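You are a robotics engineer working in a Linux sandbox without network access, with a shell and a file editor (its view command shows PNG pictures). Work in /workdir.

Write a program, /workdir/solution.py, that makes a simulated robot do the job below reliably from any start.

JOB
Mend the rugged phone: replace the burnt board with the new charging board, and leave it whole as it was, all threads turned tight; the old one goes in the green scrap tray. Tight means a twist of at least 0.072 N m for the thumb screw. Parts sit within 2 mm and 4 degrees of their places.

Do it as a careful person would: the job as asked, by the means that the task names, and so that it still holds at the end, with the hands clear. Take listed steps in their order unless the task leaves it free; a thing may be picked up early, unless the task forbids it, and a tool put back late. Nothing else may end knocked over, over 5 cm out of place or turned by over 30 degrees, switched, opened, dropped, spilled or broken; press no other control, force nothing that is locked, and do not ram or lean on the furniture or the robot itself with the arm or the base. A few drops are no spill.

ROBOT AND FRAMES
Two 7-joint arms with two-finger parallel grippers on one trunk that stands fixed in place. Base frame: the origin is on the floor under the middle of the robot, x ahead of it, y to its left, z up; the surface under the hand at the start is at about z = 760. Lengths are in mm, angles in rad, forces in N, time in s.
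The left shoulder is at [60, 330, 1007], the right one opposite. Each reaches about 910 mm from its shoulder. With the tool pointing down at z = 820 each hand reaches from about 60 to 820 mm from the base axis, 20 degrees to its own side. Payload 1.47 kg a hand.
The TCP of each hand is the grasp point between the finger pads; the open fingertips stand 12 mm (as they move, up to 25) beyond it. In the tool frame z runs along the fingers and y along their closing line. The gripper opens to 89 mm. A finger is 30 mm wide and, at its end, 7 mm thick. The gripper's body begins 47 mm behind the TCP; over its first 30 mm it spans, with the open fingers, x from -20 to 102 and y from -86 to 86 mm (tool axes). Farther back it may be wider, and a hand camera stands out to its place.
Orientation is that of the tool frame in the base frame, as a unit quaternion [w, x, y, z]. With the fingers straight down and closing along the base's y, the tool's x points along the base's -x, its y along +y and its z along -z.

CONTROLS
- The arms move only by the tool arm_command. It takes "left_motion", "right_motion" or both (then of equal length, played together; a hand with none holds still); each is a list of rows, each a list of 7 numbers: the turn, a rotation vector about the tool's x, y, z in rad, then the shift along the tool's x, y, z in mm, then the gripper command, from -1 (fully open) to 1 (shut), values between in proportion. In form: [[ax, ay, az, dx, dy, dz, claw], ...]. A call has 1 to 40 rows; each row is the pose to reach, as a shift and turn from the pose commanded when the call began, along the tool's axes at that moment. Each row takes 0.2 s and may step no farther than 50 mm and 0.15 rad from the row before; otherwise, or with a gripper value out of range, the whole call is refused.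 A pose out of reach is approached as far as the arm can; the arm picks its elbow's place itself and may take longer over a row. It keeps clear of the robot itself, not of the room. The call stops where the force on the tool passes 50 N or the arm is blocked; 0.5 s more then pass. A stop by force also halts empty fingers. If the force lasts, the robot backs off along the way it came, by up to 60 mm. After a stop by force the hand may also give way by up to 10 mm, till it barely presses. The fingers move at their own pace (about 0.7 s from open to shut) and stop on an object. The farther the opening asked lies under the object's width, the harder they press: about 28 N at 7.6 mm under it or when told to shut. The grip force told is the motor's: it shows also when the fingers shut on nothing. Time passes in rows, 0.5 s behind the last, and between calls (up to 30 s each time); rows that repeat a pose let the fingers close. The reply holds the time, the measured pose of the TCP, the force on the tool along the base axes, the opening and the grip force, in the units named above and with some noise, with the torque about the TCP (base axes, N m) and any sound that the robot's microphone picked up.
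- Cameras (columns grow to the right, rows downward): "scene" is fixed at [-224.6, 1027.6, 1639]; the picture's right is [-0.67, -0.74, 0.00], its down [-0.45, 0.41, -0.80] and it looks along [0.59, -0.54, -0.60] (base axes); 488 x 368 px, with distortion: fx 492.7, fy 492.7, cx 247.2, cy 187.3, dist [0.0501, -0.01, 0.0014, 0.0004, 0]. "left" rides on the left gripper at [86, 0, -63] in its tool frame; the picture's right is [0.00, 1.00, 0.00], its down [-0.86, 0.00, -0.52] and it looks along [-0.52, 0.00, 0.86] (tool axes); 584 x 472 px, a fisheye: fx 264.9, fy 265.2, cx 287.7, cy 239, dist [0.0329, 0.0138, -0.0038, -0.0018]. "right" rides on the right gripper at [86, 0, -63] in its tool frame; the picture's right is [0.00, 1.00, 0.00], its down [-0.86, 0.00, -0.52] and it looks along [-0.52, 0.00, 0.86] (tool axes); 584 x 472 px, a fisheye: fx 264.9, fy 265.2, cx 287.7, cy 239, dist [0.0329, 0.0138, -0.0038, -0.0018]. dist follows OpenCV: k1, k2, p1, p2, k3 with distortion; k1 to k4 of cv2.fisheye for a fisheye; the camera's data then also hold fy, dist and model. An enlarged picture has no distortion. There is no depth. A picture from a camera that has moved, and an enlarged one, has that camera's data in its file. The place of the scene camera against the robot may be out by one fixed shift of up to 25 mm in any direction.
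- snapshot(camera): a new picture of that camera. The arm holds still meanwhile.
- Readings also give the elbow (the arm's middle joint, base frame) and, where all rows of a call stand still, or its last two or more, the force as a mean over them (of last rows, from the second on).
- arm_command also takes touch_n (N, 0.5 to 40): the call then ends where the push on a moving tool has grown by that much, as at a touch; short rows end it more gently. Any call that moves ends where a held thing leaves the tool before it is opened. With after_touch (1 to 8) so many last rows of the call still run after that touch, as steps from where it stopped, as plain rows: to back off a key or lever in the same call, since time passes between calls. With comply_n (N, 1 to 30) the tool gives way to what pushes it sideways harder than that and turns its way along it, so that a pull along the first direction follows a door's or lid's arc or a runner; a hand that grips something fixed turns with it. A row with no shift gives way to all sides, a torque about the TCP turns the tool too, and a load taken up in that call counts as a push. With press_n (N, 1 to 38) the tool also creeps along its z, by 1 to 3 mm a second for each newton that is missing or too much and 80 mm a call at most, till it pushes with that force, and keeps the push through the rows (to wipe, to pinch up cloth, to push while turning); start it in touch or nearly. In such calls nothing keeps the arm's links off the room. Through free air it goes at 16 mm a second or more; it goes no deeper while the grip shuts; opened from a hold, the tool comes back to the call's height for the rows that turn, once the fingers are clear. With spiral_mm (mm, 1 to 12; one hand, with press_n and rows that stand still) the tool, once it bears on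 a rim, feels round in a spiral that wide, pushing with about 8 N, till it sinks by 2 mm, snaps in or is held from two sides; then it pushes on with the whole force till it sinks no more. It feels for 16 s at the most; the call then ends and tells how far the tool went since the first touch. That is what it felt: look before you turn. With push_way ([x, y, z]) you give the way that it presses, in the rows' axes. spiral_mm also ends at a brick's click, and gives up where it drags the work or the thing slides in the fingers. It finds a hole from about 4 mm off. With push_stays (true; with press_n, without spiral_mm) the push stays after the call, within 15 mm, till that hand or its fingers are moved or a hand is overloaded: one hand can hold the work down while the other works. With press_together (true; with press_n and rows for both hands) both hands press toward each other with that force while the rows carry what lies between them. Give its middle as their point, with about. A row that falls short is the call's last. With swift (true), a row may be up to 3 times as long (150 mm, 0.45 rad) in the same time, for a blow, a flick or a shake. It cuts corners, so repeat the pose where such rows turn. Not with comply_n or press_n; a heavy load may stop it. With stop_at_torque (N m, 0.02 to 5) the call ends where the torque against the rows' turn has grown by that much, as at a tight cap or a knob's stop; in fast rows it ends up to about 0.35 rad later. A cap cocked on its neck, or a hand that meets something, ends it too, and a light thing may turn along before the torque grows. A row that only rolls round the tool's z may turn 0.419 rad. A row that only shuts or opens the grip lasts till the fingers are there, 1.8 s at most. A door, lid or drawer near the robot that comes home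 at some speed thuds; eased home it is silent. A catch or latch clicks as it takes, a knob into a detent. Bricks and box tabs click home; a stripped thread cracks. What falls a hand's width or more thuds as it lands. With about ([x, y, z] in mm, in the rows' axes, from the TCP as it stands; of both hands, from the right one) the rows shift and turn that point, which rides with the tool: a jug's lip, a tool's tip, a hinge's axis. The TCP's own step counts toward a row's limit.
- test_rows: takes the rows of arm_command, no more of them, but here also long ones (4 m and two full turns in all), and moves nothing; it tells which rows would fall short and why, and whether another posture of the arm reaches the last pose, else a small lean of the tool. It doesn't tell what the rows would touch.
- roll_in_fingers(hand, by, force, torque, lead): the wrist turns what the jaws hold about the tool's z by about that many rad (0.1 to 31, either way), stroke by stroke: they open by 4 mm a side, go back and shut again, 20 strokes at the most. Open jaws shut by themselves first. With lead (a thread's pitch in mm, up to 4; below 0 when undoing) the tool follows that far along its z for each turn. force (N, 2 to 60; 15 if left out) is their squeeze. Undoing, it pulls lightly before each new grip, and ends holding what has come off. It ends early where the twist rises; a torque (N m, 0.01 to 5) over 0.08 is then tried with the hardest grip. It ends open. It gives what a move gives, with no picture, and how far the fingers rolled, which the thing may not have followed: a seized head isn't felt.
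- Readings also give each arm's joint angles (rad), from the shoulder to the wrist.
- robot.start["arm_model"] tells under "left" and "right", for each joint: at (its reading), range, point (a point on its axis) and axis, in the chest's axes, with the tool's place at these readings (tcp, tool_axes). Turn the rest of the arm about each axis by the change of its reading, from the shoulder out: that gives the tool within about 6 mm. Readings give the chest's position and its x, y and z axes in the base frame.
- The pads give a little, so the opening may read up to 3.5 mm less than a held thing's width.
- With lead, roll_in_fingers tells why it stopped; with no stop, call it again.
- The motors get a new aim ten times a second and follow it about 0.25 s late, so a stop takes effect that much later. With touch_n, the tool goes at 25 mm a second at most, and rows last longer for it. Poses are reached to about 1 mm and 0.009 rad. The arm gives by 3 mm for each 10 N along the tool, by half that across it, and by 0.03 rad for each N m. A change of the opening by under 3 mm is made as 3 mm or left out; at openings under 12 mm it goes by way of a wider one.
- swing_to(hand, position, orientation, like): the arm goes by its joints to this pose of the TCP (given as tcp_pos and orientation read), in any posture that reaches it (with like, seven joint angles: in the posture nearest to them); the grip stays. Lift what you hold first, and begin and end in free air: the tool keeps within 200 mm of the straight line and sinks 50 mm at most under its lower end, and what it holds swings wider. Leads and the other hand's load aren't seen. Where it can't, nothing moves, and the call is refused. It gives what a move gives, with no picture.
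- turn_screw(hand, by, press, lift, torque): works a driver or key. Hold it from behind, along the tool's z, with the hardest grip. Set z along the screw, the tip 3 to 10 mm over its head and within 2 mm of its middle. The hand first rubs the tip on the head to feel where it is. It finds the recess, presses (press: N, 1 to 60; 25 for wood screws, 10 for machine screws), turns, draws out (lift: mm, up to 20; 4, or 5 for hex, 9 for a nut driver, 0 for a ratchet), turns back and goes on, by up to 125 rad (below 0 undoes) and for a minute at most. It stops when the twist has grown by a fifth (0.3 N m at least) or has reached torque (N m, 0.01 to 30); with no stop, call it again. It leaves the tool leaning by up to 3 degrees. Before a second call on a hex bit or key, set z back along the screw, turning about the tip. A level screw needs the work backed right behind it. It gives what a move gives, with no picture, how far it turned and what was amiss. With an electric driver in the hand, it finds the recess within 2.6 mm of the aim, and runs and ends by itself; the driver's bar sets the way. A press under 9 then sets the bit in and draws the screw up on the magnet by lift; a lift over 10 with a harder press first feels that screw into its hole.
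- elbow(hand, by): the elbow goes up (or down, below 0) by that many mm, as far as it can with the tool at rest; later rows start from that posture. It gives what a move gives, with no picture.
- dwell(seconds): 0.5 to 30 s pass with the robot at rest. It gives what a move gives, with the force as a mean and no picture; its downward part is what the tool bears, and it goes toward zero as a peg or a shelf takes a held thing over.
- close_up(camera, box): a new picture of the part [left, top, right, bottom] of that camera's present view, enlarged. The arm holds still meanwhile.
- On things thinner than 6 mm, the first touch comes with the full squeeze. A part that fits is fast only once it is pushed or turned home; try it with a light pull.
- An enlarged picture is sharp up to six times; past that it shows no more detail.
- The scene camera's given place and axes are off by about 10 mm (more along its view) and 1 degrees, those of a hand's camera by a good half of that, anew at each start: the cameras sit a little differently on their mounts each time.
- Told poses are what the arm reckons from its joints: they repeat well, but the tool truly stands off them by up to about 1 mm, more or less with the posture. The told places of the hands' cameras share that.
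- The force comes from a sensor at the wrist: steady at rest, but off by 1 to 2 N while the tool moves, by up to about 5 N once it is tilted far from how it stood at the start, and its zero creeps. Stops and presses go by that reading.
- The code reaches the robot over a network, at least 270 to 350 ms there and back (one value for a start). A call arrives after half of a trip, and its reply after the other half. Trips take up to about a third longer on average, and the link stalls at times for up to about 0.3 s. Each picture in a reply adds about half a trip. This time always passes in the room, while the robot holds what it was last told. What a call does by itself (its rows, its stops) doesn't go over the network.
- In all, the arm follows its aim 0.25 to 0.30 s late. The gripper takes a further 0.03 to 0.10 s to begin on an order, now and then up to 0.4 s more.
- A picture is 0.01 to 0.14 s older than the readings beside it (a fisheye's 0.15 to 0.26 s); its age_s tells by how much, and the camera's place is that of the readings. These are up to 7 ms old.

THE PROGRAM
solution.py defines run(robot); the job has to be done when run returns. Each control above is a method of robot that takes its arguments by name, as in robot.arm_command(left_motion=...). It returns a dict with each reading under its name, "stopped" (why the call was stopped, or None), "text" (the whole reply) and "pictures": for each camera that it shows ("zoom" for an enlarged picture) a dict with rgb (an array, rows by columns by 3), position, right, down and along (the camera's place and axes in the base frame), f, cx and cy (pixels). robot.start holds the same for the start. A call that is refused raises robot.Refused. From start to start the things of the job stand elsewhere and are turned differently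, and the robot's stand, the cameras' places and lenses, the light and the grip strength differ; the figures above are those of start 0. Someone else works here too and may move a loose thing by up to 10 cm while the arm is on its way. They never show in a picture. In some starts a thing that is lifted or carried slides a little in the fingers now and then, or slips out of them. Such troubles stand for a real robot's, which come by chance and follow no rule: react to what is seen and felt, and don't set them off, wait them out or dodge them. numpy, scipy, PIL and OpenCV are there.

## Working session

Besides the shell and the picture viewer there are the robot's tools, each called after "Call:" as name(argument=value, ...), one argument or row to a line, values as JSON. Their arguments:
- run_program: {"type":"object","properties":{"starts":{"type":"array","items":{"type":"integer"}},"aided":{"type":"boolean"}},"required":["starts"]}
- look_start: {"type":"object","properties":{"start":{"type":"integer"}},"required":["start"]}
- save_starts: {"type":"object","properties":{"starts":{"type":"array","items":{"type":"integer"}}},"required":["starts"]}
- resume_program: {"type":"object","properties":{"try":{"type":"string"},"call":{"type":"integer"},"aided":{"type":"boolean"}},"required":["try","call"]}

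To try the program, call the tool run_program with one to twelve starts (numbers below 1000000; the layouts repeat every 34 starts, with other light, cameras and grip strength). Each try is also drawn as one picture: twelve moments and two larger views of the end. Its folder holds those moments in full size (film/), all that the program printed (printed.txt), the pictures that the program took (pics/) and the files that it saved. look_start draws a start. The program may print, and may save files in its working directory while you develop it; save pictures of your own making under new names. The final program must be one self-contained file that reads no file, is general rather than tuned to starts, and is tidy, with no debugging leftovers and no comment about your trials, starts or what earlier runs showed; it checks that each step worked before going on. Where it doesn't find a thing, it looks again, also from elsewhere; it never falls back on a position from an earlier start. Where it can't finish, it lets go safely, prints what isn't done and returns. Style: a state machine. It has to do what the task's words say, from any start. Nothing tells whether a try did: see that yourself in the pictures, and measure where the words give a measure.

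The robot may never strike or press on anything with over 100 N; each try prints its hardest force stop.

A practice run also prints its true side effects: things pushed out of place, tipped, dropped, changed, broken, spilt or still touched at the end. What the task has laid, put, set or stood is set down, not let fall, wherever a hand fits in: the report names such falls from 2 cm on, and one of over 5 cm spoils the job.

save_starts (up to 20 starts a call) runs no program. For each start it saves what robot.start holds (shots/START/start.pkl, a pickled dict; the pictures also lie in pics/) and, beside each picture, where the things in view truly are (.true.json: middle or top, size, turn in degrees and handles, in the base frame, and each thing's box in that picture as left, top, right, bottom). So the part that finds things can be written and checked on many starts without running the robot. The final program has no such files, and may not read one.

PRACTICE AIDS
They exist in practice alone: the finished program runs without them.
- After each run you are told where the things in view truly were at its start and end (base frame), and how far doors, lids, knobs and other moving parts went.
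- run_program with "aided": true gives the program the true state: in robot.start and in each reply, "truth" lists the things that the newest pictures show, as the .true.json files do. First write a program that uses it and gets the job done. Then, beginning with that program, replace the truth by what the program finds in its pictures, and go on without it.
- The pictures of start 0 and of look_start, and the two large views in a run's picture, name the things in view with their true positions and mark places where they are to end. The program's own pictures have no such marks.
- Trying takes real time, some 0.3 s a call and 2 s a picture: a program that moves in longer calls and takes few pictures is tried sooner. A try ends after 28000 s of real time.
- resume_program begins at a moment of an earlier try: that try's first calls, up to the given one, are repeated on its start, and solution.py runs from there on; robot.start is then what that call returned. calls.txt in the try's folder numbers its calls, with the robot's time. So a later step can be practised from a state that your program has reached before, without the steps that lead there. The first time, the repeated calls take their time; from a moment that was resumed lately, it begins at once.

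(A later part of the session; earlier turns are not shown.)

```bash
cd /workdir && cat src/30_parts.py src/40_hand.py
```

```text
# ---------------------------------------------------------------- the parts
# A part's frame lies on its top face. x runs along the phone towards its speaker end, z points up.

TABLE = 760.0
HOLDER_TOP, PHONE_TOP = TABLE + 19.0, TABLE + 35.0
POSTS = (-77.0, 77.0)                           # where the screws go
HEAD, AROUND_HEAD, ON_HEAD = 14.0, 23.0, 5.0    # a screw head's width, and the openings round it and on it
PITCH, THREAD = 0.7, 30.0                       # mm a turn; rad from tight to free
LEAD = PITCH / (2 * np.pi)

ORANGE, SLATE, GREY, WHITE = (215, 110, 55), (65, 65, 70), (115, 115, 130), (210, 210, 220)
BLACK, BLUE, BRASS, YELLOW = (30, 28, 30), (55, 75, 135), (190, 150, 50), (210, 190, 45)
RED, GREEN, OLIVE = (185, 70, 70), (40, 130, 70), (75, 75, 40)

SHELL_PATTERN = Pattern(
    [Patch(chamfered(-86, 86, -38, 38, 8), 0, ORANGE), Patch(rectangle(-25, 25, -9, 9), 0, SLATE),
     Patch(chamfered(-68.95, -51.05, 0.05, 29.95, 3.2), 0.2, SLATE, ORANGE)]
    + [Patch(rectangle(x - 1.22, x + 1.22, y, y + 18), 0.7, SLATE, ORANGE)
       for x in -34.76 + 8 * np.arange(13) for y in (-32, 14)]
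    + [Patch(disc(x, 0, 12), 0, None) for x in POSTS], spacing=3.0)

PHONE_PATTERN = Pattern(
    [Patch(rectangle(-72, -38, -27, 27), -11, BLUE), Patch(rectangle(-68, -56, -26, -4), -9.55, WHITE, BLUE)]
    + [Patch(rectangle(-67, -57, y - 5, y + 5), -5.35, WHITE) for y in (8, 21)]
    + [Patch(disc(-62.1, y, 3.25, 12), -5.35, BLACK, WHITE) for y in (8, 21)]
    + [Patch(disc(x, 0, 4.55), -1.8, BRASS) for x in POSTS]
    + [Patch(disc(x, 0, 2.2, 16), -1.8, BLACK, BRASS) for x in POSTS], spacing=2.0)

BATTERY_PATTERN = Pattern(
    [Patch(rectangle(-33, 31.5, -27, 27), 0, YELLOW), Patch(rectangle(-30, 30, -25, 25), 0, WHITE, YELLOW),
     Patch(rectangle(-33.5, -30.5, -12, 12), 0, RED), Patch(rectangle(-13, 12, -19, -13.5), 0, GREY),
     Patch(rectangle(-19, 18, 2.5, 8), 0, (150, 150, 165)), Patch(rectangle(-23, 23, 11, 17), 0, (150, 150, 165))],
    spacing=2.0)

SPEAKER_PATTERN = Pattern(
    [Patch(rectangle(-14, 14, -27, 27), 0, GREY), Patch(rectangle(-28, -14, -20, 20), 0, GREY),
     Patch(rectangle(-7.95, 7.95, -16.95, 16.95), 0, WHITE, GREY)]
    + [Patch(rectangle(-5.95, 5.95, y - 0.78, y + 0.78), 0, SLATE, WHITE) for y in 3.19 * (np.arange(10) - 4.5)],
    spacing=1.5)


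def board_pattern(colour, marks, against=None):
    return Pattern([Patch(rectangle(-11.58, 11.58, -23.58, 23.58), -3, colour, against), *marks,
                    Patch(rectangle(-9.9, 1.9, -21.9, -12.1), -0.3, WHITE, SLATE),
                    Patch(disc(-4, 16, 5), -0.1, WHITE, SLATE)], spacing=1.2)


NEW_BOARD_PATTERN = board_pattern(GREEN, [Patch(rectangle(4.7, 11.7, -4, 4), -1.0, WHITE, SLATE),
                                          Patch(rectangle(-8, -1, -6, 8), -2, SLATE)], against=(66, 46, 56))
OLD_BOARD_PATTERN = board_pattern(OLIVE, [Patch(disc(*blot), -1, BLACK) for blot in
                                          ((4, 0, 7), (-2, -6, 7), (5, 9, 5), (6, -12, 4))])
SPARE_PATTERN = Pattern([Patch(rectangle(-30, 30, -36, 36), 0, WHITE), *NEW_BOARD_PATTERN.patches], spacing=3.0)


# The tool's pose in a part's frame, the width that it then holds, and how wide the fingers open round it.
Grip = namedtuple("Grip", "pose width opening")


def level_grip(x, depth, width, opening):
    return Grip(Pose((x, 0, tip_length(width) - depth), pointing_down(0)), width, opening)


def corner_grip(corner, yaw, lean, width, opening):
    """A grip by a leaning hand, given by the point between the fingertips' lowest corners."""
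    axes = pointing_down(yaw, lean)
    return Grip(Pose(corner - axes @ (-15, 0, tip_length(width)), axes), width, opening)


def board_side_grip(lean, along=0.0):
    """A board taken across its narrow width, by a hand that leans as far as its reach needs."""
    corner = (0, along - 2 / np.tan(lean), -5.4 - 4 * np.sin(lean))
    return corner_grip(corner, -np.pi / 2, lean, 24, 31 if along else 36)


# Only a finger's corner fits between the guides at a board's ends. The hand may lean either way along the phone.
BOARD_END_GRIPS = (corner_grip((3, 0, -5.4), 0, 0.35, 48, 56), corner_grip((-4.5, 0, -5.4), np.pi, 0.4, 48, 56))

ALL_ROUND = np.radians(np.arange(0, 360, 9))
NEARLY = np.radians(np.arange(-12, 13, 3))
EITHER_WAY = np.r_[NEARLY, NEARLY + np.pi]
ROUGHLY = np.radians([-12, -4, 4, 12, 168, 176, 184, 192])


class Part:
    """A thing to be found and, but for the phone itself, to be handled."""

    frailty, from_edge = 1.5, 70.0      # how easily it is upset where it is parked; how far in from the table's edge

    def __init__(self, name, pattern, grain, size, height, seat=(0, 0, 0), entry=0, grip=None, rest=None, repeat=0,
                 two_way=False):
        self.name, self.pattern = name, pattern
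        self.grain, self.repeat = grain, repeat             # a cell size that resolves its pattern; its period along x
        self.two_way = two_way                              # its pattern looks much the same either way round
        self.size, self.height = np.array(size), height     # half its length and width; its whole height
        self.radius = float(np.hypot(*size))
        self.rest = rest or Pose((0, 0, height))            # how it lies on a flat surface
        self.seat, self.entry = Pose(seat), entry           # its place in the phone; how deep it sinks in there
        self.leeway = max(1.2, 0.3 * entry)                 # it counts as in if it stops no higher than this
        self.grip = grip                                    # how the right hand takes it
        self.pose = self.berth = None                       # where it was last seen; where it is parked
        self.snags = self.misses = 0                        # how often the fingers met something beside it; or nothing

    @property
    def room(self):
        """Half the length and width that it takes up with the open fingers round it."""
        return np.maximum(self.size, (24, self.grip.opening / 2 + 13) if self.grip else 0)

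    def lies_on_table(self):
        return abs(self.pose.p[2] - TABLE - self.rest.p[2]) < 4 and abs(self.pose.tilt - self.rest.tilt) < 0.1

    def settled(self):
        """Its pose without the slight tilt that a single view may pretend."""
        if self.pose.tilt < 0.1 or abs(self.pose.tilt - self.rest.tilt) < 0.1:
            return self.pose.level_frame() @ Pose(R=self.rest.R if self.pose.tilt > 0.1 else None)
        return self.pose

    def seek(self, close_up, frame, reach, others):
        """Its pose anywhere within reach of a frame, or None. The likeliest places get a closer look."""
        view, step = close_up(frame.p, reach + self.radius), max(2 * self.grain, reach / 130)
        for _, guess in search(view, self.pattern, frame, reach, ALL_ROUND, step, keep=4):
            if self.size[0] > 20 or all(np.linalg.norm(guess.p - other.pose.p) > 15 for other in others):
                pose = self.recognise(close_up(guess.p, self.radius + 12), guess)
                if pose:
                    return pose
        return None

    def match(self, view, frame, reach, turns=NEARLY, doubt=FREE):
        """Its pose near a frame as a view shows it, or None."""
        reaches = self.grain * np.array([2, 1.3, 0.8, 0.5])
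        guesses = search(view, self.pattern, frame, reach, turns, self.grain, keep=2)
        fits = [fit([view], self.pattern, guess, doubt, reaches)
                for likeness, guess in guesses if likeness > max(0.25, 0.85 * guesses[0][0])]
        if fits and self.repeat:
            best = max(fits, key=lambda result: result[1])[0]
            fits += [fit([view], self.pattern, best @ Pose((x, 0, 0)), doubt, reaches[2:])
                     for x in (-self.repeat, self.repeat)]
        pose, agreement = max(fits, key=lambda result: result[1], default=(None, 0))
        return pose if agreement > 0.7 else None

    def recognise(self, view, guess):
        """Its pose near a rough guess, or None. It may lie on top of something, or lean against it."""
        ray = (guess.p - view.camera.p) / (guess.p - view.camera.p)[2]
        planes = [guess.moved(ray * higher) @ Pose(R=rotvec((x, y, 0)))
                  for higher in (-6, 9, 24) for x, y in ((0, 0), *disc(0, 0, 0.5, 8))]
        found = [search(view, self.pattern, plane, 10, ROUGHLY, 1.5 * self.grain, keep=1)[0] for plane in planes]
        for plane in [guess] + [pose for _, pose in sorted(found, key=lambda result: -result[0])[:3]]:
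            pose = self.match(view, plane, 12, EITHER_WAY)
            if pose and pose.tilt < 0.8 and TABLE < pose.p[2] < PHONE_TOP + 35:
                flipped = self.two_way and abs(wrap(pose.yaw - self.pose.yaw)) > np.pi / 2
                return pose @ Pose(R=rot("z", np.pi * flipped))
        return None

    def measure(self, view, expected, reach, doubt=FREE):
        """Its pose near the expected one, or None. It is truest if the part lies in the expected plane."""
        pose = self.match(view, expected, reach, doubt=doubt)
        if pose:
            offset = expected.inv() @ pose
            if abs(offset.p[2]) < 2.2 and offset.tilt < np.clip(1.5 / max(self.size), 0.03, 0.07):
                flat, agreement = fit([view], self.pattern, expected @ offset.level_frame().at_height(0), LEVEL)
                return flat if agreement > 0.82 else pose
        return pose


# How a screw rests: its tilt, which sends its tip along x; the height of the middle of its top; the grip on it.
# A toppled one is taken with the fingers' very corners, so that they keep off the table as it is stood up again.
Stance = namedtuple("Stance", "tilt height grip")
STANDING = Stance(0.0, 16.0, level_grip(0, 7.8, HEAD, AROUND_HEAD))
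LEANING = Stance(0.86, 11.8, level_grip(-8, 11.0, HEAD, 27))
LYING = Stance(np.pi / 2, 7.0, level_grip(-6, 6.2, HEAD, 27))
HEAD_DOWN = Stance(np.pi, 0.0, level_grip(-10, -0.8, HEAD, 27))


def screw_lines(eye):
    """What shows of a screw from a place in its own frame: points, and the way a line runs through each, if any."""
    lines = [(radius * x, radius * y, z, -y, x, 0) for radius, z in ((6.25, 0), (7, -0.9), (7, -9), (1.2, -15.6))
             for x, y in disc(0, 0, 1, 8 + int(4 * radius))]
    lines += [(x, y, 0, 0, 0, 0) for radius in (1.5, 4) for x, y in disc(0, 0, radius, 10)]
    for radius, heights, count in ((7.15, np.arange(-7.5, -1, 1.2), 6), (1.85, np.arange(-14.7, -9, 0.6), 2)):
        angles = np.arctan2(eye[1], eye[0]) + np.linspace(-1.55, 1.55, count)
        lines += [(radius * np.cos(a), radius * np.sin(a), z, 0, 0, 1) for z in heights for a in angles]
    points, ways = np.hsplit(np.array(lines), 2)
    x, y, z = (points + np.arange(0.5, 20, 0.5)[:, None, None] * unit(eye - points)).T
    solid = (z < -0.1) & (z > -15.5) & (np.hypot(x, y) < np.where(z > -8.9, np.minimum(6 - z, 6.85), 1.1))
    return points[~solid.any(1)], ways[~solid.any(1)]


def search_screw(view, around, reach, others=()):
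    """The likeliest (likeness, stance, pose) of a screw near a point, on the table, the holder or the phone."""
    boxes = [(other.pose, [[*-other.size, -other.height], [*other.size, 0]]) for other in others]
    lines = Lines(view, around, reach, 16, boxes)
    found = []
    for stance, ground in product((STANDING, LEANING, LYING, HEAD_DOWN), (TABLE, HOLDER_TOP, PHONE_TOP)):
        for yaw in np.radians(np.arange(-180, 180, 12 if stance in (LEANING, LYING) else 360)):
            axes = rot("z", yaw) @ rot("y", -stance.tilt)
            to_top = 6 * axes[:, 2]
            height = ground + stance.height - to_top[2]
            body = Pose(view.at_height(around, height) + to_top, axes)
            points, ways = screw_lines(body.inv()(view.camera.p))
            likeness, middle = lines.best_place(body(points), ways @ axes.T)
            found.append((likeness, stance, Pose.level(*view.at_height(middle, height) + to_top, yaw)))
    return max(found, key=lambda result: result[0])


class Screw(Part):
    """A thumb screw. Out of the phone it is stood on its flat tip. Its frame stays level however it rests."""

    TOP, TILE = 6.3, 92.0       # the radius of its flat top; how wide a stretch one picture shows sharply enough
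    frailty, from_edge = 6.0, 160.0

    def __init__(self, name, x):
        super().__init__(name, None, 0, (7, 7), 16.0, (x, 0, 10 + LEAD * THREAD), 2.7)
        self.assume(STANDING)
        self.fast, self.tight = True, False     # it is in its thread; it has been tightened afresh
        self.undone = 0.0                       # how far it is turned back from tight

    def assume(self, stance):
        self.stance, self.grip, self.rest = stance, stance.grip, Pose((0, 0, stance.height))

    def accept(self, likeness, stance, pose):
        """Takes on the stance of a match and gives its pose, unless it is a poor one."""
        if likeness < 0.2:
            return None
        self.assume(stance)
        return pose if stance in (LEANING, LYING) else Pose.level(*pose.p, self.pose.yaw)

    def seek(self, close_up, frame, reach, others):
        count = int(2 * reach / self.TILE) + 1
        half, small = reach / count, [other for other in others if other.radius < 50]
        tiles = [frame((x, y, 0)) for x, y in product(half * np.arange(1 - count, count, 2), repeat=2)]
        found = [search_screw(close_up(tile, half + 16), tile, half + 3, small) for tile in tiles]
        return self.accept(*max(found, key=lambda result: result[0]))

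    def measure(self, view, expected, reach, doubt=FREE):
        if doubt is HELD:
            return self.measure_held(view, expected, reach)
        pose = self.accept(*search_screw(view, expected.p, reach + 4))
        return pose and (self.find_top(view, pose, 2) or pose)

    def measure_held(self, view, expected, reach):
        """A held screw that seems to have shifted far has slid down the fingers instead."""
        pose = self.find_top(view, expected, reach)
        if pose and np.linalg.norm(pose.p - expected.p) > 1.2:
            ray = pose.p - view.camera.p
            pose = pose.moved(ray * ((expected.p - pose.p)[:2] @ ray[:2]) / (ray[:2] @ ray[:2]))
        return pose

    def find_top(self, view, frame, reach):
        """Its exact pose by its flat top, if that faces up."""
        likeness, pose = search_disc(view, self.TOP, frame, reach)
        return pose if self.stance is STANDING and likeness > 0.45 else None
# ---------------------------------------------------------------- the hands

CLEAR = PHONE_TOP + 75.0     # a TCP height at which empty fingers pass over everything low on the bench


class Setback(Exception):
    """A step did not work out; it may be tried again, or the job may go back to an earlier state."""

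    def __init__(self, reason, back_to=None):
        super().__init__(reason)
        self.back_to = back_to


class Hand:
    """One arm with its gripper and camera."""

    ROLL_LIMIT = 2.72
    ELBOW_UP = (-0.26, -0.75, 0.0, 2.45, 0.0, 1.44, -1.83)     # the joints at rest; from here none meets its stop

    def __init__(self, robot, side):
        self.robot, self.side = robot, side
        self.sign = 1 if side == "left" else -1
        self.shoulder = np.array([60.0, 330.0 * self.sign, 1007.0])
        self.lens = robot.start["pictures"][side]
        self.read(robot.start)
        self.eye = self.pose.inv() @ View(self.lens).told
        self.mount = Pose()
        self.opening = OPEN
        self.load = self.hold = self.held_by = None    # the part in the fingers, its pose in the tool, the grip

    def read(self, reply, aim=None):
        """Takes in a reply's readings and tells why its call was stopped, if it was.

        The tool scatters round the pose commanded, so that one is tracked, as a running mean of the readings.
        """
        w, x, y, z = reply[self.side + "_orientation"]
        self.pose = Pose(reply[self.side + "_tcp_pos"], Rotation.from_quat([x, y, z, w]).as_matrix())
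        self.width = reply[self.side + "_width"]
        self.force = np.array(reply.get(self.side + "_mean force", reply[self.side + "_ft_force"]), float)
        joints = reply[self.side + "_joint angles"]
        self.wrist, self.twisted = joints[6], abs(joints[2]) > 0.3 or abs(joints[4]) > 1.0
        self.at_rest = False
        stopped = reply.get("stopped")
        miss = (aim or self.pose).inv() @ self.pose
        if aim and not stopped and np.linalg.norm(miss.p) < 4 and miss.angle < 0.04:
            self.readings += 1
            self.aim = aim.nudged(np.r_[miss.p, miss.turn] / min(self.readings, 6))
            return None
        self.aim, self.readings = self.pose, 1
        return stopped or (aim and "it fell short")

    def reaches(self, pose, spare=6.0):
        """Whether the arm reaches a pose, or each of a stack of poses that share their axes."""
        x, y, along = (pose.R.T @ (self.shoulder - pose((0, 0, -246.7))).T)
        return np.hypot(along, np.hypot(x, y) - 76.0) <= 649.0 - spare

    def turns_to(self, pose):
        """Whether the wrist stays well off its stops at a pose."""
        return np.abs(self.heading(pose) - self.bearing(pose.p) - self.sign * np.pi) < self.ROLL_LIMIT - 0.3

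    def bearing(self, point):
        return np.arctan2(point[..., 1] - self.shoulder[1], point[..., 0] - self.shoulder[0])

    def heading(self, pose, wrist=0.0):
        """A pose's yaw, counted on the turn of the wrist that lies nearest to the given one."""
        near = self.bearing(pose.p) + self.sign * (np.pi + wrist)
        return near + wrap(np.arctan2(-pose.R[0, 1], pose.R[1, 1]) - near)

    def send(self, steps, **options):
        """Plays rows of [turn, shift]; tells why they were stopped, if they were."""
        claw = float(np.clip(1 - 2 * self.opening / OPEN, -1, 1))
        rows = [[*map(float, step), claw] for step in steps]
        reply = self.robot.arm_command(**{self.side + "_motion": rows}, **options)
        return self.read(reply, self.aim @ Pose(rows[-1][3:6], rotvec(rows[-1][:3])))

    def move(self, *targets, pace=45.0, **options):
        """Goes through the targets in straight lines, turning the way that keeps the wrist off its stops."""
        poses, start, yaw = [], self.aim, self.heading(self.aim, self.wrist)
        for target in targets:
            turn = self.heading(target) - yaw
            if abs(wrap(turn)) < 0.1:
                turn = wrap(turn)
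            bend = Pose(R=start.R.T @ rot("z", -turn) @ target.R).turn
            count = int(max(np.linalg.norm(target.p - start.p) / pace, (abs(turn) + np.linalg.norm(bend)) / 0.14)) + 1
            poses += [Pose(start.p + t * (target.p - start.p), rot("z", t * turn) @ start.R @ rotvec(t * bend))
                      for t in np.arange(1, count + 1) / count]
            start, yaw = target, yaw + turn
        base = self.aim
        for first in range(0, len(poses), 21):
            steps = [base.inv() @ pose for pose in poses[first:first + 21]]
            stopped = self.send([[*step.turn, *step.p] for step in steps], **options)
            if stopped:
                return stopped
            base = base @ steps[-1]
        return None

    def go(self, *targets, pace=45.0):
        """A move through free air that has to arrive."""
        stopped = self.move(*targets, pace=pace)
        self.check_load()
        if np.linalg.norm(self.pose.p - targets[-1].p) > 8:
            raise Setback(f"the {self.side} hand did not get there ({stopped})")

    def travel(self, target, height, pace=45.0):
        """Goes to a pose by way of a level path on which the TCP keeps at or above `height`."""
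        if np.linalg.norm(target.p[:2] - self.aim.p[:2]) < 12:
            return self.go(target, pace=pace)
        corners = [pose.at_height(height) for pose in (self.aim, target) if pose.p[2] < height - 2]
        return self.go(*corners, target, pace=pace)

    def retire(self):
        """Goes up and back to its own side, and rests there with the elbow up."""
        rest = Pose((320, 400 * self.sign, 1040), pointing_down(self.sign * np.pi / 2))
        if np.linalg.norm(self.pose.p - rest.p) > 10:
            if self.pose.p[2] < CLEAR:
                self.rise(CLEAR - self.pose.p[2], pace=40)
            self.opening = OPEN
            x, y, _ = self.pose.p
            self.move(Pose((min(x, 380), self.sign * max(self.sign * y, -100), 1020), self.pose.R), rest)
        if self.twisted or np.linalg.norm(self.pose.p - rest.p) > 10:
            swung = any(self.swing(rest.moved((ahead, 0, 0))) for ahead in (0, 100, -60))
            if not swung and np.linalg.norm(self.pose.p - rest.p) > 100:
                raise Setback(f"the {self.side} arm finds no way back")

    def swing(self, pose):
        """Goes to a pose by the joints, ending with the elbow up; tells whether there was a way."""
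        x, y, z, w = Rotation.from_matrix(pose.R).as_quat().tolist()
        try:
            self.read(self.robot.swing_to(hand=self.side, position=pose.p.tolist(), orientation=[w, x, y, z],
                                          like=list(self.ELBOW_UP)))
        except self.robot.Refused:
            return False
        return True

    def climb(self, by, pace, **options):
        """Straight up (or down, below 0) without turning; tells whether it was stopped."""
        count = min(int(abs(by) / pace) + 1, 40)
        start, readings, shift = self.aim, self.readings, self.aim.R.T @ UP * by
        stopped = self.send([[0, 0, 0, *(shift * k / count)] for k in range(1, count + 1)], **options)
        if stopped and np.linalg.norm((self.pose.p - start.p)[:2]) < 2:
            self.aim, self.readings = start.at_height(self.pose.p[2]), readings
        self.check_load()
        return bool(stopped)

    def rise(self, by, pace=20.0):
        self.climb(by, pace)

    def sink(self, by, touch, pace=1.2):
        """Straight down till it touches something; tells whether it did."""
        return self.climb(-by, pace, touch_n=touch)

    def roll(self, angle, sink=0.0, pace=0.41, regrip=None, **options):
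        """Turns about the tool's z, after setting the fingers to a new opening if one is given."""
        count = min(int(abs(angle) / pace) + 1, 39)
        steps = [[0, 0, angle * k / count, 0, 0, sink * k / count] for k in range(1, count + 1)]
        if regrip is not None:
            self.opening = regrip
            steps.insert(0, np.zeros(6))
        return self.send(steps, **options)

    def roll_left(self, way):
        """How far the tool can still roll one way (1 or -1) about its z."""
        return way * self.ROLL_LIMIT + self.sign * self.wrist

    def grip(self, opening):
        self.opening = opening
        self.send([np.zeros(6)])

    def settle(self):
        """Waits till the arm has stopped creeping."""
        if not self.at_rest:
            self.send([np.zeros(6)] * 2)
        self.at_rest = True

    def weigh(self):
        """The load that hangs on the tool, as a mean over a moment at rest."""
        self.send([np.zeros(6)] * 4)
        self.at_rest = True
        return -self.force[2]

    def feel_round(self, width, force):
        """Presses down and feels round in a spiral till what it holds drops into a recess; tells how far it sank."""
        before = self.pose.p[2]
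        self.send([np.zeros(6)] * 2, press_n=force, spiral_mm=width, push_way=(-self.aim.R[2]).tolist())
        self.check_load()
        return before - self.pose.p[2]

    def drag(self, shift, force=3):
        """Presses down and moves sideways, taking along what lies under the fingertips."""
        self.move(self.aim.moved(shift), pace=2.5, press_n=force, push_way=(-self.aim.R[2]).tolist())

    def is_held_down(self, idle, pull):
        """Tries what the fingers grip with a light pull of some mm, and eases it back if it is fast."""
        self.rise(pull, pace=1)
        fast = self.weigh() - idle > 0.9
        if fast:
            self.sink(pull + 0.5, touch=3, pace=1)
        return fast

    def check_load(self):
        """Raises a setback if the part has left the fingers."""
        part = self.load
        if part and self.width < self.held_by.width - 3:
            part.pose, self.load = (self.pose @ self.hold).level_frame(), None
            raise Setback(f"the {part.name} slipped out of the fingers")

    def looking_from(self, place, axes):
        """The tool's pose that puts the camera at a place."""
        return Pose(place - axes @ self.eye.p, axes)

    def snapshot(self):
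        self.settle()
        return self.view(self.robot.snapshot(camera=self.side)["pictures"][self.side])

    def close_up(self, point, radius):
        """An enlarged picture of what lies within a radius of a point."""
        self.settle()
        ahead = View(self.lens)
        uv = ahead.project(point + raised(disc(0, 0, radius), 0), self.pose @ self.eye @ self.mount)
        size = np.array(ahead.rgb.shape[1::-1])
        low, high = np.clip(uv.min(0), 0, size - 40), np.clip(uv.max(0), 40, size)
        half = min(max((high - low).max() / 2, 30), size.min() / 2)
        middle = np.clip((low + high) / 2, half, size - half)
        box = [int(v) for v in (*(middle - half), *(middle + half))]
        return self.view(self.robot.close_up(camera=self.side, box=box)["pictures"]["zoom"])

    def view(self, picture):
        """A picture of this hand's camera; its place also tells where the tool has come to rest."""
        self.pose = View(picture).told @ self.eye.inv()
        return View(picture, self.mount, self.pose, self.width)
```

```bash
cd /workdir && cat src/50_bench.py && sed -n 1,330p src/60_job.py
```

```text
# ---------------------------------------------------------------- the bench

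TRAY_RIM, TRAY_FLOOR = TABLE + 24.0, TABLE + 4.0
TRAY_SIZE, TRAY_ROOM = np.array([65.0, 50.0]), np.array([58.0, 43.0])     # half its length and width, outside and in


def gaps(pose, half, point):
    """How far a point lies outside a rectangle, along each of its sides."""
    return np.abs(pose.inv()(point)[:2]) - half


def find_tray(view, around, reach):
    """The scrap tray's pose at the height of its rim, long side along x, or None."""
    plan = view.plan(Pose((*around[:2], TRAY_RIM)), reach + 85, reach + 85, 2.0)
    r, g, b = np.moveaxis(cv2.GaussianBlur(plan.rgb, (0, 0), 1) + 3, 2, 0)
    green = plan.seen & (g > r) & (g > b) & (r + b < 1.58 * g) & (b > 0.42 * g)
    green = ndimage.binary_opening(ndimage.binary_fill_holes(ndimage.binary_closing(green)), iterations=3)
    labels, count = ndimage.label(green)
    for label in range(1, count + 1):
        cells = np.argwhere(labels == label)[:, ::-1].astype(np.float32)
        middle, (a, b), angle = cv2.minAreaRect(cells)
        if 105 < 2 * max(a, b) < 155 and 78 < 2 * min(a, b) < 120 and len(cells) > 0.6 * a * b:
            return Pose(plan.point(middle)[0], rot("z", np.radians(angle + (0 if a > b else 90))))
    return None


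def off_path(points, start, end):
    """How far points lie from straight paths, as seen from above."""
    way, to_points = (end - start)[..., :2], (points - start)[..., :2]
    share = np.clip((to_points * way).sum(-1) / ((way * way).sum(-1) + 1e-6), 0, 1)
    return np.linalg.norm(to_points - share[..., None] * way, axis=-1)


def peril(part, start, end, other, place):
    """How bad it is that a part is carried past another one, onto which it might fall."""
    return other.frailty * np.clip(part.radius + other.radius + 30 - off_path(place, start, end), 0, 60)


def unlikeness(a, b, both):
    """How far each cell's shade in one plan lies outside those round it in another, whatever their exposure."""
    weight = both.astype(np.float32)
    exposure = cv2.GaussianBlur((a - b) * weight[..., None], (0, 0), 6)
    b = b + exposure / (cv2.GaussianBlur(weight, (0, 0), 6)[..., None] + 1e-6)
    near = cv2.getStructuringElement(cv2.MORPH_CROSS, (3, 3))
    outside = [a - cv2.dilate(b, near), cv2.erode(b, near) - a, b - cv2.dilate(a, near), cv2.erode(a, near) - b]
    return np.where(both, np.maximum(np.max(outside, axis=(0, 3)), 0), -1)


class Bench:
    """A map of the table top. A place counts as bare where it looks the same from different viewpoints."""

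    STEP, DEPTH = 4.0, 272.0    # its cells' size; how far in from the table's front edge it is meant for parking

    def __init__(self, views, phone, boxes):
        """`boxes` are the things known to stand there, as (pose of the top, half sizes)."""
        plans = [view.plan(Pose((phone.p[0], -270, TABLE)), 280, 560, self.STEP) for view in views]
        self.points = plans[0].points
        seen = [plan.seen & self.in_sight(view, boxes) for view, plan in zip(views, plans)]
        shades = [np.log(cv2.GaussianBlur(plan.rgb + plan.rgb.max(2, keepdims=True), (0, 0), 0.7) + 50)
                  for plan in plans]
        self.front = self.front_edge(shades, seen, phone)
        self.on_table = self.points[..., 0] > self.front + 8
        unlike = np.max([unlikeness(shades[a], shades[b], seen[a] & seen[b] & self.on_table)
                         for a, b in combinations(range(len(views)), 2)], axis=0)
        labels, _ = ndimage.label(ndimage.binary_opening(unlike > 0.08), np.ones((3, 3)))
        self.raised = (labels > 0) & (np.bincount(labels.ravel())[labels] > 24)
        solid = ndimage.binary_fill_holes(ndimage.binary_closing(self.raised, iterations=3))
        self.bare = (unlike >= 0) & ~solid & (self.points[..., 0] < self.front + self.DEPTH)
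        slopes = [np.linalg.norm(np.gradient(shade, axis=(0, 1)), axis=(0, 3)) for shade in shades]
        self.plain = np.sum(np.multiply(slopes, seen), axis=0) < 0.15 * np.sum(seen, axis=0)
        self.refusals = 0

    def in_sight(self, view, boxes):
        points = self.points.reshape(-1, 3)
        clear = ~view.hidden(points, 4) & (np.linalg.norm(points - view.camera.p, axis=1) < 1.9 * (view.camera.p[2] - TABLE))
        for pose, (x, y) in boxes:
            clear &= ~view.behind(pose, [[-x - 6, -y - 6, -50], [x + 6, y + 6, 0]], points)
        return clear.reshape(self.points.shape[:2])

    def front_edge(self, shades, seen, phone):
        """The x of the table's front edge: the strongest long line between the robot and the phone."""
        steps = np.concatenate([np.linalg.norm(np.gradient(shade, axis=1), axis=2)[known.any(1)]
                                * known[known.any(1)] for shade, known in zip(shades, seen)])
        xs = self.points[0, :, 0]
        return xs[np.argmax(np.where(xs < phone.p[0] - 50, np.percentile(steps, 55, axis=0), 0))]

    def covered(self, pose, half):
        """The cells under a rectangle."""
        return (np.abs(pose.level_frame().inv()(self.points)[..., :2]) < half).all(2)

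    def rule_out(self, point):
        """Marks a place where a part could not be set down."""
        self.refusals += 1
        self.bare &= ~self.covered(Pose(point), (30, 30))

    def spots(self, half, yaw, taken):
        """Which places are free for a rectangle, and how good each is: bare, plain and roomy ones are best."""
        free = self.on_table.copy()
        for pose, size in taken:
            free &= ~self.covered(pose, size)
        span = int(np.hypot(*half) / self.STEP) + 1
        cells = np.dstack(np.meshgrid(*[self.STEP * np.arange(-span, span + 1)] * 2))
        shape = (np.abs(cells @ rot("z", yaw)[:2, :2]) <= half).all(2).astype(np.float32)
        blocked, doubtful, patterned = (
            np.abs(np.round(shape.sum() - cv2.filter2D(mask * 1.0, -1, shape, borderType=cv2.BORDER_CONSTANT)))
            for mask in (free, self.bare, self.plain))
        room = ndimage.distance_transform_edt(blocked + doubtful == 0) * self.STEP
        return blocked == 0, 9 * np.minimum(room, 20) - 30 * np.sqrt(patterned.clip(0, 12)) - 150 * np.sqrt(doubtful)

    def edge_spot(self, near, shoulder, taken):
        """The best place close to the front edge for a hand that lies flat, its wrist not too near the shoulder."""
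        free, merit = self.spots((32, 70), 0, taken)
        x, y, _ = np.moveaxis(self.points, 2, 0)
        free &= (x < self.front + 50) & (y < 0) & (np.hypot(x - 270 - shoulder[0], y - shoulder[1]) > 195)
        if not free.any():
            raise Setback("there is no room at the table's edge")
        return self.points[free][np.argmax((merit - np.abs(y - near[1]) + x)[free])]

    def clutter_from(self, start):
        """How many mm of the straight way from a point to each place lead over raised things."""
        ways = np.linspace(start, self.points, 20)
        cells = ((ways - self.points[0, 0]) / self.STEP)[..., 1::-1]
        share = ndimage.map_coordinates(self.raised * 1.0, np.moveaxis(cells, 3, 0), order=0).mean(0)
        return share * np.linalg.norm(self.points - start, axis=2)

    def crosses_clutter(self, start, end, radius, known):
        """Whether something of unknown height stands within a radius of a straight path."""
        clutter = self.raised.copy()
        for pose, size in known:
            clutter &= ~self.covered(pose, np.add(size, 45))
        return bool((off_path(self.points[clutter], start, end) < radius).any())
# ---------------------------------------------------------------- the job

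class State(Enum):
    SURVEY = "finding the phone, the new board and the scrap tray"
    CALIBRATE = "calibrating the hand cameras"
    FETCH_BOARD = "fetching the new board"
    SCREWS_OUT = "taking out the thumb screws"
    SHELL_OFF = "taking off the back shell"
    BATTERY_OUT = "taking out the battery"
    SPEAKER_OUT = "taking out the speaker"
    SCRAP_BOARD = "putting the burnt board in the scrap tray"
    BOARD_IN = "fitting the new board"
    SPEAKER_IN = "fitting the speaker"
    BATTERY_IN = "fitting the battery"
    SHELL_ON = "fitting the back shell"
    SCREWS_IN = "starting the thumb screws"
    TIGHTEN = "tightening the thumb screws"
    DONE = "done"


OUTLOOKS = ((640, -550, 1100), (640, -360, 1100), (640, -170, 1100), (620, 20, 1100))
DETOURS = ((0, 0, 0), (-50, 60, 0), (20, -50, -30), (-20, 110, 30))
FROM_ABOVE = pointing_down(np.pi, 0.44)
NUDGES = ((0, 0), (0, 0), (0.7, 0), (-0.7, 0), (0, 0.7), (0, -0.7), (0, 0), (0.7, 0.7), (-0.7, -0.7), (0.7, -0.7),
          (-0.7, 0.7), (1.4, 0), (-1.4, 0))
TIGHT = 0.12    # N m, well over the 0.072 asked for


class Repair:
    """The state machine. Each state is a method that returns the next state or raises a setback."""

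    ATTEMPTS = 10

    def __init__(self, robot):
        self.robot = robot
        self.left, self.right = Hand(robot, "left"), Hand(robot, "right")
        self.phone = Part("phone", PHONE_PATTERN, 0.9, (105, 56), 35.0)
        self.shell = Part("back shell", SHELL_PATTERN, 1.5, (86, 38), 14.0, (0, 0, 0), 12.0,
                          level_grip(0, -2.7, 16, 30), repeat=8.0)
        self.battery = Part("battery", BATTERY_PATTERN, 1.0, (34, 27), 9.0, (4.1, 0, -2.5), 9.0,
                            level_grip(-3, 6.7, 54, 64), two_way=True)
        self.speaker = Part("speaker", SPEAKER_PATTERN, 0.5, (30, 27), 12.0, (56, 0, -2.1), 6.0,
                            level_grip(-3, 6.0, 54, 64), rest=Pose((0, 0, 8.8), rot("y", 0.21)), two_way=True)
        self.old_board = Part("burnt board", OLD_BOARD_PATTERN, 0.6, (12, 24), 6.0, (56, 0, -8.2), 2.5)
        self.new_board = Part("new board", NEW_BOARD_PATTERN, 0.6, (12, 24), 6.0, (56, 0, -8.2), 2.5)
        self.screws = (Screw("upper thumb screw", POSTS[0]), Screw("lower thumb screw", POSTS[1]))
        self.parts = (self.new_board, *self.screws, self.shell, self.battery, self.speaker,
                      self.old_board)               # in the order in which they are moved
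        self.tray = self.spare_tray = self.bench = None
        self.overviews, self.sightings = [], []
        self.scrapper = self.right                  # the hand that takes the burnt board to the tray
        self.phone_measured = False
        self.surveys = 0

    def run(self, state=State.SURVEY):
        setbacks = Counter()
        while state is not State.DONE:
            try:
                state = self.step(state)
            except (Setback, self.robot.Refused) as trouble:
                print(f"While {state.value}: {trouble}")
                setbacks[state] += 1
                if setbacks[state] == self.ATTEMPTS:
                    break
                state = getattr(trouble, "back_to", None) or state
        self.withdraw()
        left_over = [later.value for later in list(State)[list(State).index(state):-1]]
        print("Not done: " + "; ".join(left_over) if left_over else "The phone is mended.")

    def step(self, state):
        for hand in (self.left, self.right):
            if hand.load:
                self.park(hand)
        return getattr(self, state.name.lower())()

    def withdraw(self):
        """Sets down whatever is held, if need be right where it is, and takes both hands clear."""
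        for hand in (self.left, self.right):
            for action in (self.park, self.let_down, Hand.retire):
                try:
                    if bool(hand.load) != (action is Hand.retire):
                        action(hand)
                except (Setback, self.robot.Refused) as trouble:
                    print(f"While withdrawing: {trouble}")

    # ------------------------------------------------------------ states

    def survey(self):
        """Looks over the bench from a row of outlooks, which is another one each time."""
        hand = self.right
        self.left.retire()
        hand.retire()
        self.overviews, self.sightings, self.tray = [], [], None
        hand.opening, hand.mount = 12.0, Pose()
        detour, self.surveys = DETOURS[self.surveys % len(DETOURS)], self.surveys + 1
        for outlook in np.add(OUTLOOKS, detour):
            hand.travel(hand.looking_from(outlook, FROM_ABOVE), CLEAR)
            view = hand.snapshot()
            self.overviews.append(view)
            guess = search(view, SHELL_PATTERN, Pose((*outlook[:2], PHONE_TOP)), 260, ALL_ROUND, 3.0)[0][1]
            self.sight_shell(hand, guess, self.sightings)
            self.tray = find_tray(view, outlook, 330) or self.tray
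        if not self.sightings or not self.tray:
            raise Setback("the phone or the scrap tray is not in sight")
        self.shell.pose = self.sightings[-1][1].at_height(PHONE_TOP).level_frame()
        return State.CALIBRATE

    def calibrate(self):
        self.calibrate_right()
        self.phone.pose = self.shell.pose
        self.map_bench()
        self.calibrate_left()
        return State.FETCH_BOARD

    def fetch_board(self):
        """The spare tray is beyond the right hand's reach, so the left one brings the board over."""
        board = self.new_board
        board.grip = BOARD_END_GRIPS[0]
        self.right.retire()
        self.locate(self.left, board)
        self.spare_tray = self.spare_tray or board.pose @ Pose((36, 0, 0))
        if not (board.lies_on_table() and self.right_reaches(board.pose, board.grip)):
            self.take(self.left, board)
            self.park(self.left)
        self.left.retire()
        return State.SCREWS_OUT

    def screws_out(self):
        if not self.shell.berth:
            self.plan_berths()
        for screw in self.screws:
            if screw.fast:
                self.unscrew(screw)
                self.park(self.right)
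            self.find_standing(screw)
        return State.SHELL_OFF

    def shell_off(self):
        self.take_out(self.shell)
        return State.BATTERY_OUT

    def battery_out(self):
        self.take_out(self.battery)
        return State.SPEAKER_OUT

    def speaker_out(self):
        self.take_out(self.speaker)
        return State.SCRAP_BOARD

    def scrap_board(self):
        board, hand = self.old_board, self.scrapper
        board.pose = board.pose or self.phone.pose @ board.seat
        board.grip = self.board_grip()
        (self.right if hand is self.left else self.left).retire()
        self.locate(hand, board)
        if not self.in_tray(board):
            self.take(hand, board)
            self.set_down(hand, self.carry_to_tray(hand))
            self.locate(hand, board)
            if not self.in_tray(board):
                raise Setback("the burnt board does not lie in the tray")
        self.left.retire()
        return State.BOARD_IN

    def board_in(self):
        board, needed = self.new_board, self.board_grip()
        if not self.right_reaches(board.pose, needed, 8):
            board.grip = BOARD_END_GRIPS[0]
            if not self.right_reaches(board.pose, board.grip, 8):
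                raise Setback("the new board lies beyond the right hand's reach", State.FETCH_BOARD)
            self.locate(self.right, board)
            self.take(self.right, board)
            board.grip = needed
            self.park(self.right)
        board.grip = needed
        self.put_in(board)
        return State.SPEAKER_IN

    def speaker_in(self):
        self.put_in(self.speaker)
        return State.BATTERY_IN

    def battery_in(self):
        self.put_in(self.battery)
        return State.SHELL_ON

    def shell_on(self):
        self.put_in(self.shell)
        return State.SCREWS_IN

    def screws_in(self):
        hand = self.right
        for screw in self.screws:
            if not screw.fast:
                self.measure_closed_phone()
                self.find_standing(screw)
                self.take(hand, screw)
                self.start_screw(screw)
                screw.fast, screw.undone = True, THREAD
        return State.TIGHTEN

    def tighten(self):
        hand = self.right
        for screw in self.screws:
            if screw.tight:
                continue
            self.straddle(screw)
            while screw.undone > 5 and not self.stroke(screw, screw.undone - 4, stop_at_torque=0.07):
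                pass
            hand.roll(hand.roll_left(-1), regrip=AROUND_HEAD)
            screw.tight = any(self.holds_torque(screw) for _ in range(4))
            self.leave_screw()
            if not screw.tight:
                screw.undone = THREAD
                raise Setback(f"the {screw.name} does not come tight")
        return State.DONE

    # ------------------------------------------------------------ getting ready

    def calibrate_right(self):
        """Works out how the right camera truly sits, from the views of the shell so far and two close ones."""
        hand, shell, sightings = self.right, self.shell, list(self.sightings)
        hand.mount, shell.pose, _ = solve_mount(sightings, SHELL_PATTERN, shell.pose, LEVEL)
        inward = np.append(hand.shoulder[:2] - shell.pose.p[:2], 0)
        over = shell.pose.p + 20 * inward / np.linalg.norm(inward) + 85 * UP
        hand.opening = OPEN
        for yaw in (-1.9, -0.4):
            hand.travel(Pose(over, pointing_down(yaw)), CLEAR)
            if not self.sight_shell(hand, shell.pose, sightings):
                raise Setback("the phone is not where it was seen", State.SURVEY)
        hand.mount, shell.pose, miss = solve_mount(sightings, SHELL_PATTERN, shell.pose, LEVEL)
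        if miss > 0.45:
            raise Setback("the views of the phone do not agree", State.SURVEY)
        hand.retire()

    def map_bench(self):
        views = [View(view.picture, self.right.mount, view.tool, view.width) for view in self.overviews]
        self.tray = find_tray(views[-1], self.tray.p, 40) or self.tray
        self.bench = Bench(views, self.phone.pose, [(self.phone.pose, self.phone.size), (self.tray, TRAY_SIZE)])
        found = [search(view, SPARE_PATTERN, Pose(view.camera.p + (100, 130, 0)).at_height(TABLE + 17), 300,
                        ALL_ROUND, 2.0)[0] for view in views[-2:]]
        self.new_board.pose = max(found, key=lambda match: match[0])[1]

    def calibrate_left(self):
        """Works out how the left camera truly sits, from one view of the shell."""
        hand, shell, sightings = self.left, self.shell, []
        for lean in np.radians(np.arange(0, 70, 5)):
            axes = pointing_down(np.pi + hand.bearing(shell.pose.p) + 0.35, lean)
            outlook = hand.looking_from(shell.pose.p - 280 * (axes @ hand.eye.R[:, 2]), axes)
            if hand.reaches(outlook, 15):
                break
        hand.go(Pose((380, 120, 1000), outlook.R), outlook)
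        if not self.sight_shell(hand, shell.pose, sightings):
            raise Setback("the left camera does not see the phone", State.SURVEY)
        hand.mount = solve_mount(sightings, SHELL_PATTERN, shell.pose, FIXED)[0]

    # ------------------------------------------------------------ screws

    def unscrew(self, screw):
        """Turns a screw out of its thread and lifts it."""
        hand = self.right
        self.straddle(screw)
        if screw.undone >= THREAD:
            self.unbind(screw)
        while screw.undone < THREAD - 3.5:
            self.stroke(screw, -THREAD)
        for _ in range(3):
            hand.grip(AROUND_HEAD)
            idle = hand.weigh()
            self.stroke(screw, -THREAD)
            if not hand.is_held_down(idle, 2.5):
                screw.fast = False
                hand.load, hand.held_by, hand.hold = screw, screw.grip, screw.grip.pose.inv()
                return hand.rise(8, pace=3)
        self.leave_screw()
        raise Setback(f"the {screw.name} is still in its thread")

    def unbind(self, screw):
        """Frees a screw that has dropped back into its thread, or that is too stiff for the usual grip."""
        hand = self.right
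        self.stroke(screw, 3.5)
        hand.read(self.robot.roll_in_fingers(hand=hand.side, by=-1.5, force=60, torque=2 * TIGHT))
        screw.undone = 0.0

    def find_standing(self, screw):
        """Measures a loose screw from its gripping side, after standing it on the table again if it has toppled."""
        hand = self.right
        for _ in range(14):
            before = screw.pose
            self.locate(hand, screw)
            if screw.stance in (STANDING, HEAD_DOWN):
                screw.pose = self.faced_clear(screw)
            change = before.inv() @ screw.pose
            if np.linalg.norm(change.p) > 6 or change.angle > 0.3:
                continue
            if screw.stance is STANDING and screw.lies_on_table():
                return
            if screw.stance is STANDING:
                self.take(hand, screw)
                self.park(hand)
            elif hand.turns_to(screw.pose @ screw.grip.pose):
                self.turn_up(screw)
            else:
                self.turn_round(screw)
        raise Setback(f"the {screw.name} does not stay standing")

    def faced_clear(self, screw):
        """An upright screw's pose, turned no more than the wrist and the things beside the fingers ask for."""
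        def clearance(pose):
            grasp = pose @ screw.grip.pose
            rim = grasp([(x, y, 0) for x in (-15, 15) for y in (-25, 0, 25)])
            gap = min(gaps(*known, point).max() for known in self.known_things(screw, False) for point in rim)
            return min(gap, 3) if self.right.turns_to(grasp) else -np.inf

        turns = sorted(np.radians(np.arange(-180, 180, 22.5)), key=abs)
        return max((screw.pose @ Pose(R=rot("z", turn)) for turn in turns), key=clearance)

    def turn_round(self, screw):
        """Lays a toppled screw down so that the wrist can turn to it, taking it from the other side."""
        usual = screw.grip
        screw.grip = usual._replace(pose=Pose((4, 0, usual.pose.p[2]), pointing_down(np.pi)))
        try:
            self.take(self.right, screw)
        finally:
            screw.grip = usual
        self.park(self.right)

    def turn_up(self, screw):
        """Turns a toppled screw by up to a quarter turn towards standing.
```

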